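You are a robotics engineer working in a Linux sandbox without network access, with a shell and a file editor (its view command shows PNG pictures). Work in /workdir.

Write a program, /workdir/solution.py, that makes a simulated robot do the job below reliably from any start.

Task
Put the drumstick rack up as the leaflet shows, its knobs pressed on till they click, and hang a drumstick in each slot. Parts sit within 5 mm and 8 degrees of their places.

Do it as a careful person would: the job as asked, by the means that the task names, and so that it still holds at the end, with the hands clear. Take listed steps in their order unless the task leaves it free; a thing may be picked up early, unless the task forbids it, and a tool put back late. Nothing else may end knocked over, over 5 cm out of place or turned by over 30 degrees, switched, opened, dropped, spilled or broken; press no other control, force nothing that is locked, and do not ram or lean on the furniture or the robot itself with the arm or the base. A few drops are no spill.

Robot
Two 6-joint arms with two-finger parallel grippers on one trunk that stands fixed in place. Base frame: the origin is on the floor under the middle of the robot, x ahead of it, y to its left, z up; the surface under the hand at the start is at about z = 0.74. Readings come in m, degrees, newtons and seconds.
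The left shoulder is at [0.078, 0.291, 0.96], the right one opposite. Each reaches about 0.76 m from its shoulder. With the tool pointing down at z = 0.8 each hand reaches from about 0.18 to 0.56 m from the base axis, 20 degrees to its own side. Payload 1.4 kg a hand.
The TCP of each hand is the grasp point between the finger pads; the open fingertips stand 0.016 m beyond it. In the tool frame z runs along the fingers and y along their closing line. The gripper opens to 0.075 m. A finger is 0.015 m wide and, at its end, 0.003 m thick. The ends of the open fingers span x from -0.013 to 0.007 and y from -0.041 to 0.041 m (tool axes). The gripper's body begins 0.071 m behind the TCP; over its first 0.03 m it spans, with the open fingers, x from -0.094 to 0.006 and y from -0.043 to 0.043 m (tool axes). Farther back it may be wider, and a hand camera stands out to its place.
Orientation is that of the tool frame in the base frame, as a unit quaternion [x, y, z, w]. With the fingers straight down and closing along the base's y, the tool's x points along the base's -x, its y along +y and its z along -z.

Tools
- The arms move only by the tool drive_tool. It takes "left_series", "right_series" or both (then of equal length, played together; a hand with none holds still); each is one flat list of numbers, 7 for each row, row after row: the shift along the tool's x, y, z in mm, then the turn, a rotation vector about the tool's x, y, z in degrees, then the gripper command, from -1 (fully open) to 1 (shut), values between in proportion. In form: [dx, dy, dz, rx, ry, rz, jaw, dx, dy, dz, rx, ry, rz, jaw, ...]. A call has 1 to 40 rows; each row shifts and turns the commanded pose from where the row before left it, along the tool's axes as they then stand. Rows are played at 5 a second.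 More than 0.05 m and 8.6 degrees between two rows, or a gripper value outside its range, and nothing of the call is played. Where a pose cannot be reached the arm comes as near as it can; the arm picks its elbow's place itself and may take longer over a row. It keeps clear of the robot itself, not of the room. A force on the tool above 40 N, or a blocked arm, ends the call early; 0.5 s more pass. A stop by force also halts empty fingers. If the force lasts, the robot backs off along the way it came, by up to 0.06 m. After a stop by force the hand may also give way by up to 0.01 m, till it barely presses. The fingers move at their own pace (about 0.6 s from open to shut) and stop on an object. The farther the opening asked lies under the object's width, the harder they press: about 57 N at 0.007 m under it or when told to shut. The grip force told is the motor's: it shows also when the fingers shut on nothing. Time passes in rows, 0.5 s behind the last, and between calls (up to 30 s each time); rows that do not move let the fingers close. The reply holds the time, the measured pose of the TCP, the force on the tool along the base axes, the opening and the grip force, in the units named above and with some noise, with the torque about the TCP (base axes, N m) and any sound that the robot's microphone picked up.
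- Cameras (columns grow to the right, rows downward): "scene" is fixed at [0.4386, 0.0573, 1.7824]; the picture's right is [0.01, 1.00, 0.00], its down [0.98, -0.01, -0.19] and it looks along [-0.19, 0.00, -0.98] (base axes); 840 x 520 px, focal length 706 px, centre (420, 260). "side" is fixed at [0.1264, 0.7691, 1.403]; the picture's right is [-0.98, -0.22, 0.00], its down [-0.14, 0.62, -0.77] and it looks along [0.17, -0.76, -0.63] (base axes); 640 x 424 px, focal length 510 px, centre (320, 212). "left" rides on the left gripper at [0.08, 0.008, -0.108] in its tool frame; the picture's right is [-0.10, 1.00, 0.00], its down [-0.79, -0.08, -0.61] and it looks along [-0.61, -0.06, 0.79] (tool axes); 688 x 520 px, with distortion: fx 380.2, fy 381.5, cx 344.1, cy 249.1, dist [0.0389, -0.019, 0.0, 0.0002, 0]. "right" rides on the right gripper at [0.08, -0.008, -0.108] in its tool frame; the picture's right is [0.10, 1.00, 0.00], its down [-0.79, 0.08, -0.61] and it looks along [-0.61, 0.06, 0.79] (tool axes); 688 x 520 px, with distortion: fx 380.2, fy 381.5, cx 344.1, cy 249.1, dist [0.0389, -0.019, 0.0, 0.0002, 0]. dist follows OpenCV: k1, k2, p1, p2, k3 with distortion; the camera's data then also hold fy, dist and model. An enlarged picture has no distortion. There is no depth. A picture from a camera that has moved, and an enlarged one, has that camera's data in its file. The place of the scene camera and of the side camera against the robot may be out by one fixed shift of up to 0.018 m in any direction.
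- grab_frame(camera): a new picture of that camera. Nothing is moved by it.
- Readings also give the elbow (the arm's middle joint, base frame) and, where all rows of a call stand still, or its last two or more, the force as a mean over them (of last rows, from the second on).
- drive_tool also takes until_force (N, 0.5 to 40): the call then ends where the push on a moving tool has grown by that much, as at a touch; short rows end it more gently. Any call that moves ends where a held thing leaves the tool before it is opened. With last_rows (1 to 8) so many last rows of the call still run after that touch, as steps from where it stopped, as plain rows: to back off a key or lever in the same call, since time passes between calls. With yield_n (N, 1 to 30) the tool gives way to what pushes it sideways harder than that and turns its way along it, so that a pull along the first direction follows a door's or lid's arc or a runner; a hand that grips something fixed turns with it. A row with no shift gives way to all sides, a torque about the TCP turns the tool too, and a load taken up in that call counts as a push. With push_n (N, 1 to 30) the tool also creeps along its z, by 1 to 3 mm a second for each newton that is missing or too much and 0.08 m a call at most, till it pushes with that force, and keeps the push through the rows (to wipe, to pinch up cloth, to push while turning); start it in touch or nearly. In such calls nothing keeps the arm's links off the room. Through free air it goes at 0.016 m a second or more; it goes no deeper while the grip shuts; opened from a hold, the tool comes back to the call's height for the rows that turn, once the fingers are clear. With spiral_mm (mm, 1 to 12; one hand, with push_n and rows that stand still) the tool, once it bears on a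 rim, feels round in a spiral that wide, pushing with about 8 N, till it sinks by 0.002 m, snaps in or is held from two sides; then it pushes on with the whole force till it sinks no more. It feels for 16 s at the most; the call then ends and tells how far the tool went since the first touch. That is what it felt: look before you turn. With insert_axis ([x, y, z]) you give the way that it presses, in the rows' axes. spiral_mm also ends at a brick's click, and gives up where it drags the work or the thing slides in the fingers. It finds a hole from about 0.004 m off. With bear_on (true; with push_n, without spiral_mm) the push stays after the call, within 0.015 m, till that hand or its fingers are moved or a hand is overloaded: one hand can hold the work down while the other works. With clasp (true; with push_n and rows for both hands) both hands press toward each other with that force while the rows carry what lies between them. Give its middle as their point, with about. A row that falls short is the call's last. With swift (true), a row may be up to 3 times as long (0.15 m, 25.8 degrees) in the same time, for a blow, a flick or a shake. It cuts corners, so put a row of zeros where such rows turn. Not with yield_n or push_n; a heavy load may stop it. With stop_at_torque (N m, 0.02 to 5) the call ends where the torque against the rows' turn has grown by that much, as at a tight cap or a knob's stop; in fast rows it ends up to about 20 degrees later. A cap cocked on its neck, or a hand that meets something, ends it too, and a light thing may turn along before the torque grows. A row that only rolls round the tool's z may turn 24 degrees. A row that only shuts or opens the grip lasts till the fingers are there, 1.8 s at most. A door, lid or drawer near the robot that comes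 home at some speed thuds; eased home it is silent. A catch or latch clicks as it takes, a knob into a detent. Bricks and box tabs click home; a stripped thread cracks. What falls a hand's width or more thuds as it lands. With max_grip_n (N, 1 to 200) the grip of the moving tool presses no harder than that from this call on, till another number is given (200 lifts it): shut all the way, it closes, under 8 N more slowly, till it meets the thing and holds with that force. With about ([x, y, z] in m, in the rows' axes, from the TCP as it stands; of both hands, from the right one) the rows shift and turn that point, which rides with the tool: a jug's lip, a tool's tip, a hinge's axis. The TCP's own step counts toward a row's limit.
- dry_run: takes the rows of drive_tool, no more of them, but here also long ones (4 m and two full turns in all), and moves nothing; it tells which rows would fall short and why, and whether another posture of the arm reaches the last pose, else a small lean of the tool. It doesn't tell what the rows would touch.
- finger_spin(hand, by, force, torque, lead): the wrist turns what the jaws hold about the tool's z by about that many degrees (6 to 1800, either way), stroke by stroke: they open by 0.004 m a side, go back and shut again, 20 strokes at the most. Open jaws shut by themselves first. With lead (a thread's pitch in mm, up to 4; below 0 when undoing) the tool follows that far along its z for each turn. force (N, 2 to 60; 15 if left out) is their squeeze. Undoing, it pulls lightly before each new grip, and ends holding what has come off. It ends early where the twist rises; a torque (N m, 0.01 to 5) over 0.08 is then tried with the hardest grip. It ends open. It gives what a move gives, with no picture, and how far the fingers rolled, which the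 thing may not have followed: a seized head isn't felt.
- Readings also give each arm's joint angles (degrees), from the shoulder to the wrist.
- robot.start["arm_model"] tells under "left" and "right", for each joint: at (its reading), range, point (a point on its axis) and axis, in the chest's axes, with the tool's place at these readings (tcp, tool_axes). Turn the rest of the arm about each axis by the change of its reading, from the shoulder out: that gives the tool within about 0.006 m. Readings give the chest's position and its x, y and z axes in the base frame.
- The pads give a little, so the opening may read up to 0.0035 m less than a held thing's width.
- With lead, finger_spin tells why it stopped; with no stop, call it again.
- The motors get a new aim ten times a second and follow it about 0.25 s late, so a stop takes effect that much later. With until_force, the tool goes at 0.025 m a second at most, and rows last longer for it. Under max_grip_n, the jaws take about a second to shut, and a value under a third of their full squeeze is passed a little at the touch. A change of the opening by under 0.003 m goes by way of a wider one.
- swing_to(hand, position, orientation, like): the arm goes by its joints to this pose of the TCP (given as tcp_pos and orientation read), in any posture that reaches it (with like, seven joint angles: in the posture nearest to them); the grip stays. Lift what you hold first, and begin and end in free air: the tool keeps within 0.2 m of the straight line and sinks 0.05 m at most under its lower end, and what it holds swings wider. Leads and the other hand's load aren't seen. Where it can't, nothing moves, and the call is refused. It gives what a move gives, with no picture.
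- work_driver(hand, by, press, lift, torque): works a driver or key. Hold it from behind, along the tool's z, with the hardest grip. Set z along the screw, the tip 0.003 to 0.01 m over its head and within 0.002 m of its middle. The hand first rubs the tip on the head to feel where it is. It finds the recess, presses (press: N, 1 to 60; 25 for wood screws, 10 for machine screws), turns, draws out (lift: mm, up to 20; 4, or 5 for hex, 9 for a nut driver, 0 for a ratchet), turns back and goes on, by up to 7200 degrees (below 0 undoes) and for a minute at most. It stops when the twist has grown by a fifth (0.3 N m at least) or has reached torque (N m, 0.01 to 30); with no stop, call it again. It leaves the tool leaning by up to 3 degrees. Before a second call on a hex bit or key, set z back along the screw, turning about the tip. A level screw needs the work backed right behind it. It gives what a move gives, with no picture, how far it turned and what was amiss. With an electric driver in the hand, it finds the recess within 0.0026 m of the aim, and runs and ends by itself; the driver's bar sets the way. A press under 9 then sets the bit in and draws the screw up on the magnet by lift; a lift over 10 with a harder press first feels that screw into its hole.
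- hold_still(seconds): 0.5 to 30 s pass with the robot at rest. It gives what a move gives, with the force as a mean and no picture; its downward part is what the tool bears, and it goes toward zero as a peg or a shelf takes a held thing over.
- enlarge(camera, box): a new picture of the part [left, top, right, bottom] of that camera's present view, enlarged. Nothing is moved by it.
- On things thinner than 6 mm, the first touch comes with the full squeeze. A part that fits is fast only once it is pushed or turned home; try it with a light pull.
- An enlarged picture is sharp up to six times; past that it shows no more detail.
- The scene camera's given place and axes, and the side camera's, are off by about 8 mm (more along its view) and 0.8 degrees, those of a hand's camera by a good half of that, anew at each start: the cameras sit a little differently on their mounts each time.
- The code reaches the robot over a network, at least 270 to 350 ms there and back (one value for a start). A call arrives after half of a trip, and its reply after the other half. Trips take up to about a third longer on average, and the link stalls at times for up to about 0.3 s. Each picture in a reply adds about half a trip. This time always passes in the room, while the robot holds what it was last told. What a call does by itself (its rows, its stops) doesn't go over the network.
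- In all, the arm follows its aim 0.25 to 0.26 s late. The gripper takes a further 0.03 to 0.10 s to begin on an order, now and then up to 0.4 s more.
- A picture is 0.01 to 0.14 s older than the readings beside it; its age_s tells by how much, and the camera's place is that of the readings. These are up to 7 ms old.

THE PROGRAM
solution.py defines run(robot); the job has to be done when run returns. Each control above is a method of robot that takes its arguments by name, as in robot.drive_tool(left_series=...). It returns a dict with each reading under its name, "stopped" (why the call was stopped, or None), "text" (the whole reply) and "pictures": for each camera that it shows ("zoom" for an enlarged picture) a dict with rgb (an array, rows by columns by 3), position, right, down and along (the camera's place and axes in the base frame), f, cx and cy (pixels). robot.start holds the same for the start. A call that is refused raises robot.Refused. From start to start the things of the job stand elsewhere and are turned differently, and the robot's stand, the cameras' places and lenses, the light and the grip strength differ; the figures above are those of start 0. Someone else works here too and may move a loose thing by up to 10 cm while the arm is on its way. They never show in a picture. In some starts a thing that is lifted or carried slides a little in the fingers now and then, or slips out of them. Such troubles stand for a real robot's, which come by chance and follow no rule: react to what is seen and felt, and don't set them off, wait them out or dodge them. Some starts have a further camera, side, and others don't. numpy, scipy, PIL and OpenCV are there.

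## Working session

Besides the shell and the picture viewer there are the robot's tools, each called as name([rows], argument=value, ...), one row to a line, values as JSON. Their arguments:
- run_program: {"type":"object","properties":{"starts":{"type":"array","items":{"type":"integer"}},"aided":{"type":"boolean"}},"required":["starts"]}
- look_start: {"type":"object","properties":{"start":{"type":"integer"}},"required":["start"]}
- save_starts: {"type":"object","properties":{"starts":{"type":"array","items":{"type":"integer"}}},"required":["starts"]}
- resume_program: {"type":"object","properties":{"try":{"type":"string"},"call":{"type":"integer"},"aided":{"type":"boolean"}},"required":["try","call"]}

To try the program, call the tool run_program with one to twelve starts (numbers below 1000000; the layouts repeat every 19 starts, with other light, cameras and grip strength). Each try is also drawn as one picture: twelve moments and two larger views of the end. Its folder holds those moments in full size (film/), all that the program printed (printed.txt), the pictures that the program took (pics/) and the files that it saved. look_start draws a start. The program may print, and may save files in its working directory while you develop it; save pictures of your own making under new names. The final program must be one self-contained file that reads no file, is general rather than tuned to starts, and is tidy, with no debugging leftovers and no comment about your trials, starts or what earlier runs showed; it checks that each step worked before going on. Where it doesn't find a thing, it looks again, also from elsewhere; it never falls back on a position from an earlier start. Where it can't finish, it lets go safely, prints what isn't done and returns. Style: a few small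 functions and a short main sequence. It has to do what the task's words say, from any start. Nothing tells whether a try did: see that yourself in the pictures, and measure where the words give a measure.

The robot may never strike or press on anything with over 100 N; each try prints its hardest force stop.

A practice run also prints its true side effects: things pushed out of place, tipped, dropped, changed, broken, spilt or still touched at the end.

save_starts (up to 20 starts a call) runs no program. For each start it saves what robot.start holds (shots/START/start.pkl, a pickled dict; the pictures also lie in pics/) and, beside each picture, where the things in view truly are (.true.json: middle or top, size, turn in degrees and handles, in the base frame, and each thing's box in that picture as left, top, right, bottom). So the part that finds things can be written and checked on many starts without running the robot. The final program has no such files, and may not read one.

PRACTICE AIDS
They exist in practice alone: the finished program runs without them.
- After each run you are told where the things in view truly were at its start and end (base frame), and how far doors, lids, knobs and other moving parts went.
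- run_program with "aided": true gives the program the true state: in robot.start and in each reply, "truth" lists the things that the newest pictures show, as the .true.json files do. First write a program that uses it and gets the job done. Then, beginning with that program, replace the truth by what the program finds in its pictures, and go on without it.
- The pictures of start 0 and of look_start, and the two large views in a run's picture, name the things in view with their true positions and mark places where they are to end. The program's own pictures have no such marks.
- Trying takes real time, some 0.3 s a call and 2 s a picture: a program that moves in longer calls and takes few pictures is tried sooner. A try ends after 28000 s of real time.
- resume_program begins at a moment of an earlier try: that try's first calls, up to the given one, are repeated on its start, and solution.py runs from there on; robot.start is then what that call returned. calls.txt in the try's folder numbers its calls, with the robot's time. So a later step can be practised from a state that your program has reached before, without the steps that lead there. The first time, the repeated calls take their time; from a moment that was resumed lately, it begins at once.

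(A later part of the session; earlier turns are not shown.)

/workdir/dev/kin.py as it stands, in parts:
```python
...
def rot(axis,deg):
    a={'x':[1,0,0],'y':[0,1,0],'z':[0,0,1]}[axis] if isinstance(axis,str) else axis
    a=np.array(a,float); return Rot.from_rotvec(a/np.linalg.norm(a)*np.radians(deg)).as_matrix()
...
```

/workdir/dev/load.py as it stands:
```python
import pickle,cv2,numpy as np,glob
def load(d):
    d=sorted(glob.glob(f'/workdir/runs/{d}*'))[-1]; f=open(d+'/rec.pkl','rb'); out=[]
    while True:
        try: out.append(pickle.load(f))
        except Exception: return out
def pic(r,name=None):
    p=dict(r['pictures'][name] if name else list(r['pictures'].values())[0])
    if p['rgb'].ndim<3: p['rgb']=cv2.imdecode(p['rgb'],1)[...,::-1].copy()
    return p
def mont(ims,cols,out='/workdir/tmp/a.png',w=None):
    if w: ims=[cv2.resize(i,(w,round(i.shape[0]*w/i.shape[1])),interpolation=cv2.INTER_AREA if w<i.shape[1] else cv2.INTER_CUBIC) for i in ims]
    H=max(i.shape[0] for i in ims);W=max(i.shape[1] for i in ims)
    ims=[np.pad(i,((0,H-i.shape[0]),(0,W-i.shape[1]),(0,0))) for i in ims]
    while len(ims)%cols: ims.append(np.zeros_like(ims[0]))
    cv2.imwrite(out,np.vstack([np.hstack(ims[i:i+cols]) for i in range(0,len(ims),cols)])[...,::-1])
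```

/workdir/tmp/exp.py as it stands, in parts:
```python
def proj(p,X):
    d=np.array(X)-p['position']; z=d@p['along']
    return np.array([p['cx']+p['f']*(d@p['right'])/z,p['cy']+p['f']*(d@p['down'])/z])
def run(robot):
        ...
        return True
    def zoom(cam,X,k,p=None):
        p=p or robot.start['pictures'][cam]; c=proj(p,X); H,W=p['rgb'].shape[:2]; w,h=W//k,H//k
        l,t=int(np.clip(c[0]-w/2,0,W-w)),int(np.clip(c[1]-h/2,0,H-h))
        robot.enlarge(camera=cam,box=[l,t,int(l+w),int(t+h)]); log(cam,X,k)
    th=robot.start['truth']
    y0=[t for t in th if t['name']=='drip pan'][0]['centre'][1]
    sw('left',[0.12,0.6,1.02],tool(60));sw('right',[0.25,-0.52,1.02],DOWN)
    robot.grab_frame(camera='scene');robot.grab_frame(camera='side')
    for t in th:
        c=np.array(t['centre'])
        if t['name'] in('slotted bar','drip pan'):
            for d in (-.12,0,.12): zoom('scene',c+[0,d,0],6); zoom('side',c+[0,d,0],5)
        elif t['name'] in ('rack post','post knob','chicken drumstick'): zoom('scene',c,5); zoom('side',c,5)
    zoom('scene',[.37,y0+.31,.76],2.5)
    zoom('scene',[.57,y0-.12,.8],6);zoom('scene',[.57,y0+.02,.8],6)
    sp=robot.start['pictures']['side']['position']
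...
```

```bash
cd /workdir; cut -c1-60 runs/006_start3/log.txt | paste - - - ; cat > tmp/t.py <<'E'
import sys;sys.path.insert(0,'dev')
from load import *
R=load('006_start5'); P=[(n,pic(r)) for k,n,a,r in R if k in('enlarge','grab_frame')]
ims=[]
for n,p in P[-17:]:
    cv2.putText(p['rgb'],str(n),(5,25),0,1,(255,0,0),2); ims.append(p['rgb'])
mont([ims[i] for i in (0,1,2,3,4,8,9,12,13)],3,w=600)
E
python3 tmp/t.py
```

```text
[0 0s] skip left [0.12, 0.6, 1.02] [-76.37  17.74  74.85  87	[5 3s] scene [ 0.42 -0.21  0.77] 5	[6 3s] side [ 0.42 -0.21  0.77] 5
[7 3s] scene [ 0.42 -0.28  0.77] 5	[8 3s] side [ 0.42 -0.28  0.77] 5	[9 3s] scene [ 0.28 -0.1   0.77] 6
[10 3s] side [ 0.28 -0.1   0.77] 5	[11 3s] scene [0.28 0.02 0.77] 6	[12 3s] side [0.28 0.02 0.77] 5
[13 3s] scene [0.28 0.14 0.77] 6	[14 3s] side [0.28 0.14 0.77] 5	[15 3s] scene [0.27 0.35 0.78] 5
[16 3s] side [0.27 0.35 0.78] 5	[17 3s] scene [0.32 0.31 0.78] 5	[18 3s] side [0.32 0.31 0.78] 5
[19 3s] scene [0.37 0.35 0.78] 5	[20 3s] side [0.37 0.35 0.78] 5	[21 3s] scene [0.41 0.31 0.78] 5
[22 3s] side [0.41 0.31 0.78] 5	[23 3s] scene [0.47 0.35 0.78] 5	[24 3s] side [0.47 0.35 0.78] 5
[25 3s] scene [ 0.29 -0.24  0.76] 5	[26 3s] side [ 0.29 -0.24  0.76] 5	[27 3s] scene [ 0.48 -0.34  0.76] 5
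[28 3s] side [ 0.48 -0.34  0.76] 5	[29 3s] scene [ 0.42 -0.1   0.77] 6	[30 3s] side [ 0.42 -0.1   0.77] 5
[31 3s] scene [0.42 0.02 0.77] 6	[32 3s] side [0.42 0.02 0.77] 5	[33 3s] scene [0.42 0.14 0.77] 6
[34 3s] side [0.42 0.14 0.77] 5	[35 3s] scene [0.37, 0.33, 0.76] 2.5	[36 3s] scene [0.57, -0.09999999999999999, 0.8] 6
[37 3s] scene [0.57, 0.04, 0.8] 6	[42 28s] side [ 0.32 -0.3   1.06] 2	[43 28s] side [ 0.32 -0.3   1.02] 4
[48 33s] side [ 0.32 -0.3   1.06] 2	[49 33s] side [ 0.32 -0.3   1.02] 4	[54 40s] side [ 0.32 -0.3   1.06] 2
[55 40s] side [ 0.32 -0.3   1.02] 4	[60 45s] side [ 0.32 -0.3   1.06] 2	[61 45s] side [ 0.32 -0.3   1.02] 4
[65 50s] left [0.57, -0.09999999999999999, 0.8] 3	[66 50s] left [0.57, 0.04, 0.8] 3	[68 54s] real 65 s {'swing_to': [7, 8.7], 'hold_still': [7, 
```

View /workdir/tmp/a.png

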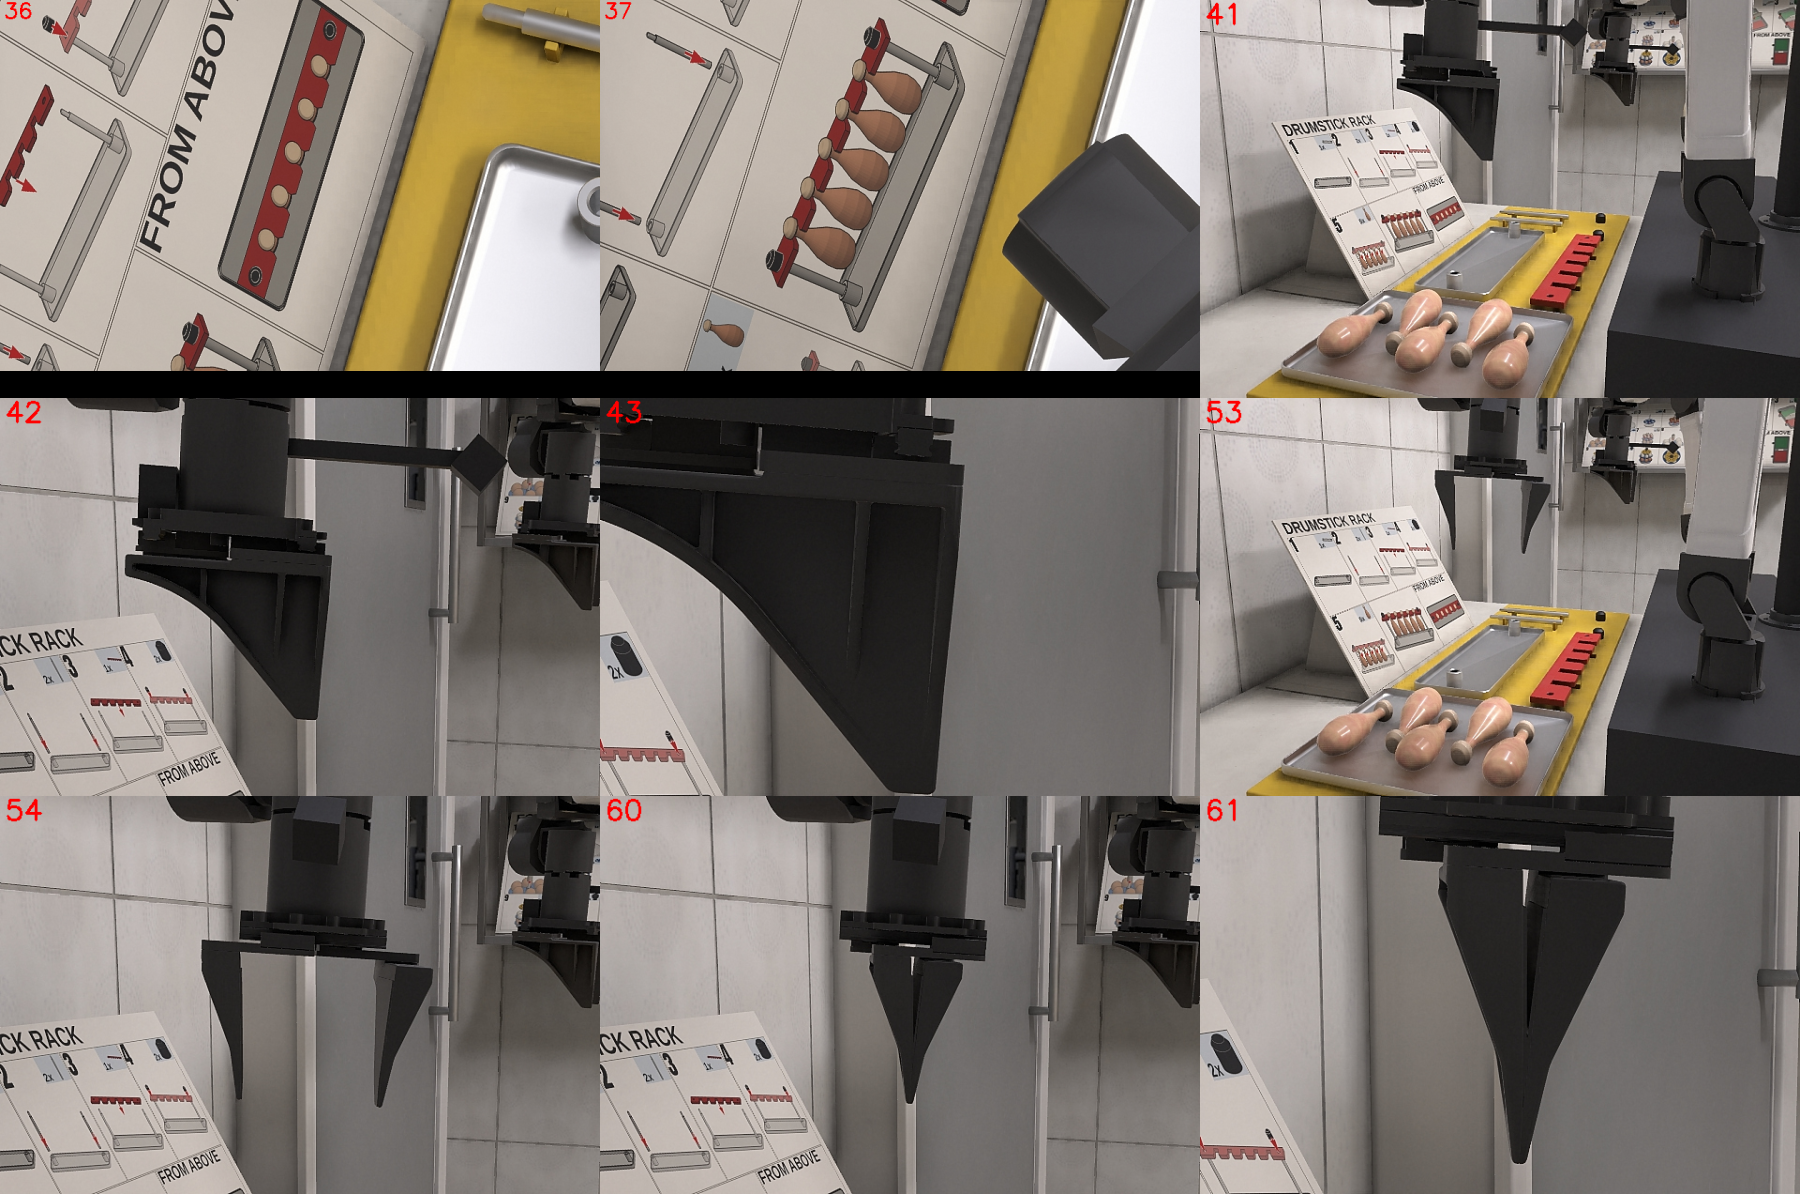

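```bash
cd /workdir; cat >> dev/load.py <<'E'
def ortho(ps,O,U,V,ur,vr,s=5,grid=10):
    u,v=np.meshgrid(np.arange(ur[0]*s,ur[1]*s)/s,np.arange(vr[0]*s,vr[1]*s)/s)
    X=np.array(O)+u[...,None]*np.array(U)/1e3+v[...,None]*np.array(V)/1e3
    out=np.zeros(u.shape+(3,),np.uint8)
    for p in ps:
        d=X-p['position'];z=d@p['along']
        a=(p['cx']-.5+p['f']*(d@p['right'])/z).astype('f4');b=(p['cy']-.5+p['f']*(d@p['down'])/z).astype('f4')
        H,W=p['rgb'].shape[:2];ok=(a>0)&(a<W-1)&(b>0)&(b<H-1)
        out[ok]=cv2.remap(p['rgb'],a,b,cv2.INTER_CUBIC)[ok]
    g=out.copy()
    for t in range(-500,500,grid):
        x=int((t-ur[0])*s);y=int((t-vr[0])*s)
        cv2.line(g,(x,0),(x,9999),(0,255,255));cv2.line(g,(0,y),(9999,y),(0,255,255))
    out=cv2.addWeighted(out,.7,g,.3,0)
    for t in range(-500,500,grid):
        x=int((t-ur[0])*s);y=int((t-vr[0])*s)
        cv2.putText(out,str(t),(x+1,10),0,.35,(0,0,255));cv2.putText(out,str(t),(1,y-1),0,.35,(0,0,255))
    return out
E
cat > tmp/t.py <<'E'
import sys;sys.path.insert(0,'dev')
from load import *
R=load('006_start5'); S=[pic(r) for k,n,a,r in R if k in('enlarge','grab_frame') and a['camera']=='scene']
S.sort(key=lambda p:p['f'])
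a=ortho(S,[.275,.02,.771],[0,1,0],[1,0,0],(-190,190),(-45,45))
b=ortho(S,[.42,.02,.766],[0,1,0],[1,0,0],(-190,190),(-80,80))
mont([a],1)
cv2.imwrite('tmp/a.png',np.vstack([a,b])[...,::-1])
E
python3 tmp/t.py
```

```text
(no output)
```

View /workdir/tmp/a.png

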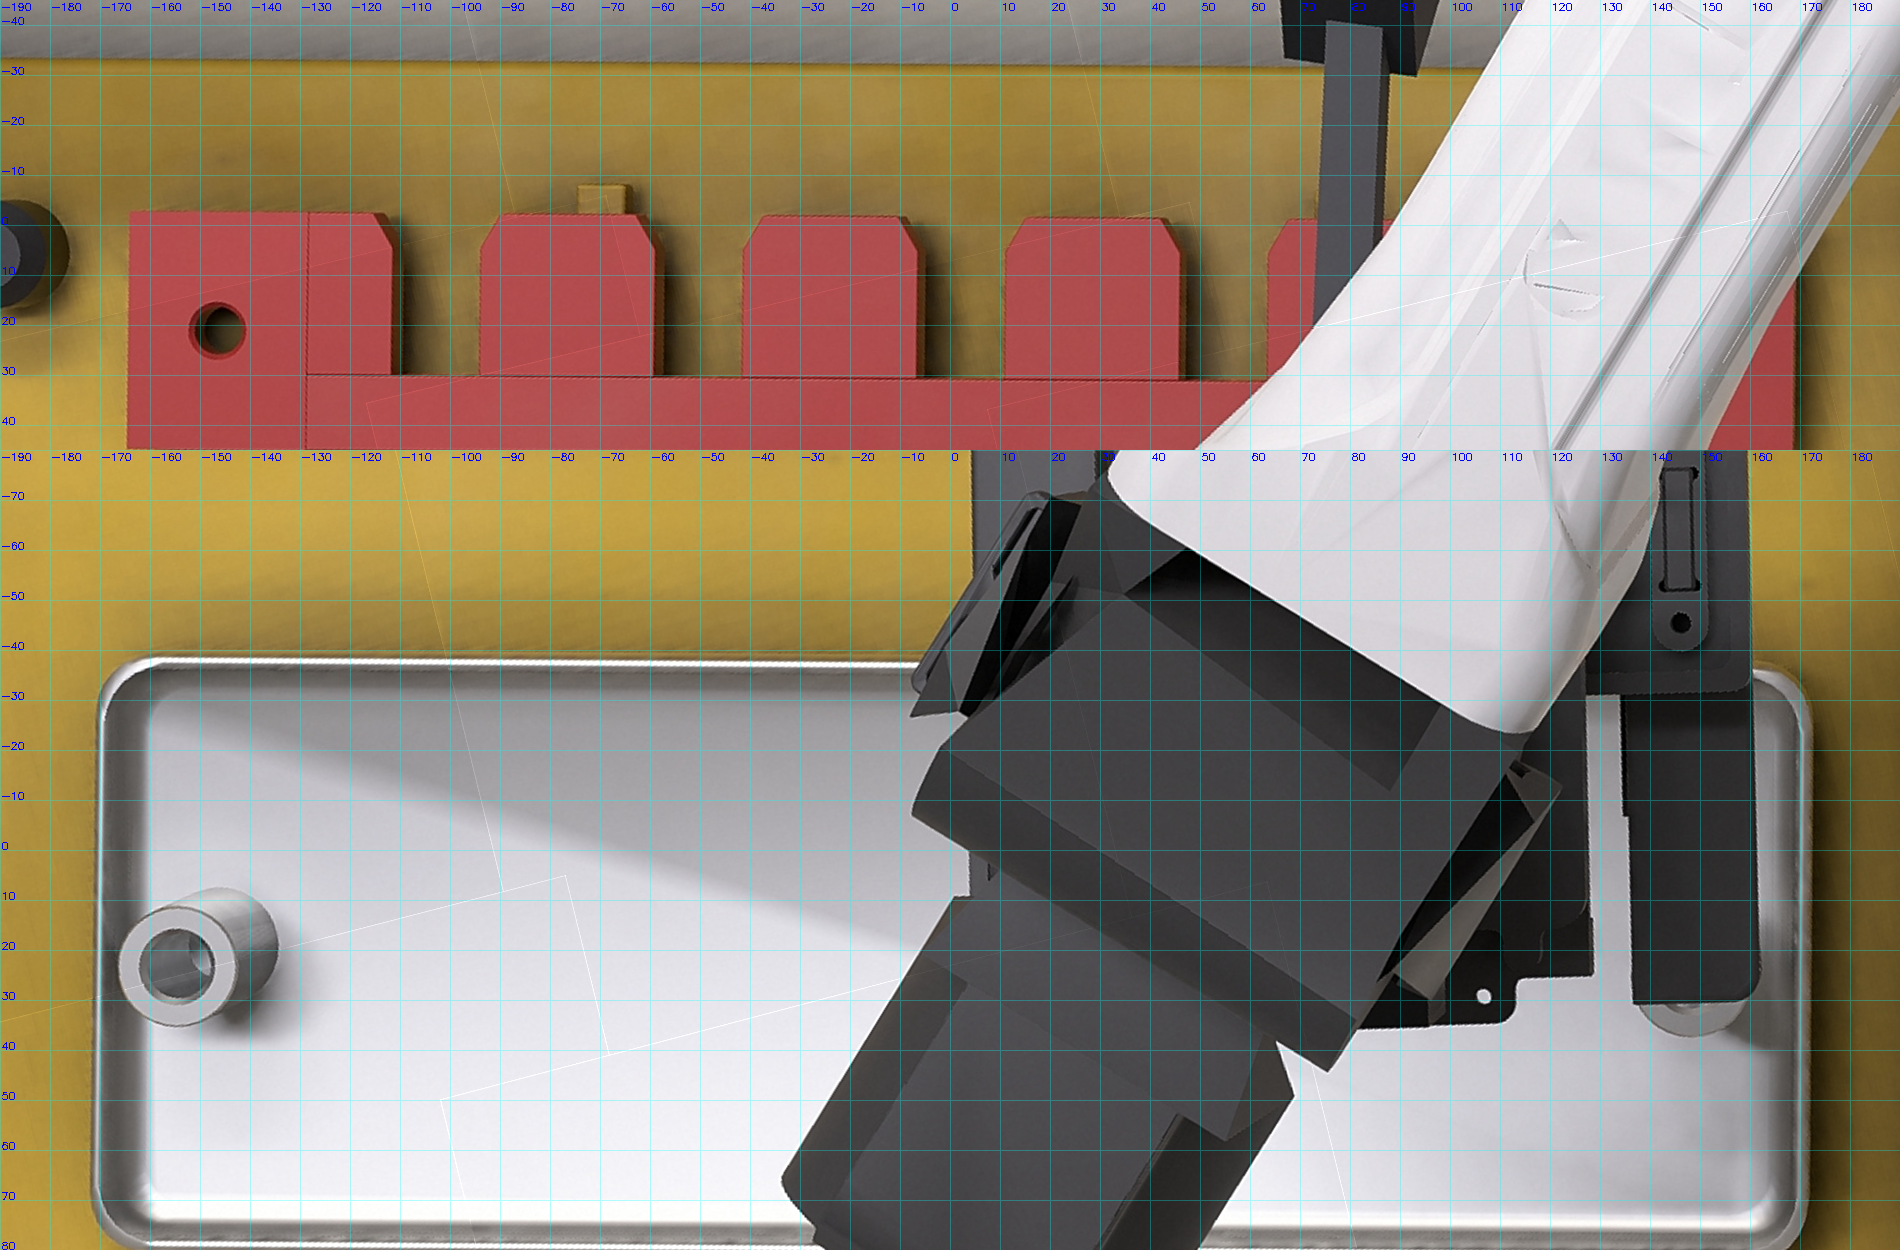

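```bash
cd /workdir; cat > tmp/t.py <<'E'
import sys;sys.path.insert(0,'dev')
from load import *
from kin import *
R=load('006_start5'); S=[pic(r) for k,n,a,r in R if k in('enlarge','grab_frame') and a['camera']=='scene']
S.sort(key=lambda p:p['f'])
for p in S: p['position']=p['position']+[-.0215,-.002,.013]
a=ortho(S,[.42,-.275,.770],[1,0,0],[0,1,0],(-95,95),(-18,18),s=9)
b=ortho(S,[.273,.349,.775],rot('z',3)@[0,1,0],rot('z',3)@[1,0,0],(-70,70),(-32,32),s=9)
R3=load('006_start3'); S3=[pic(r) for k,n,a,r in R3 if n==28]
d=np.array([.479,-.341,0])-S3[0]['position']*[1,1,0];d/=np.linalg.norm(d)
c=ortho(S3,[.479,-.341,.754],np.cross(d,[0,0,1]),[0,0,-1],(-30,20),(-45,19),s=9)
D={n:r for k,n,a,r in R}
def tl(n,m,U,ur):
    r=D[n];Rm=Rot.from_quat(r['left_orientation']).as_matrix()
    return ortho([pic(D[i]) for i in m],r['left_tcp_pos'],Rm[:,U],Rm[:,2],ur,(-170,40),s=4)
e=np.hstack([tl(46,(48,49),0,(-130,130)),tl(58,(60,61),1,(-80,80))])
W=a.shape[1]
cv2.imwrite('tmp/a.png',np.vstack([a,np.hstack([b,c]),np.pad(e,((0,0),(0,W-e.shape[1]),(0,0)))])[...,::-1])
E
python3 tmp/t.py
```

```text
(no output)
```

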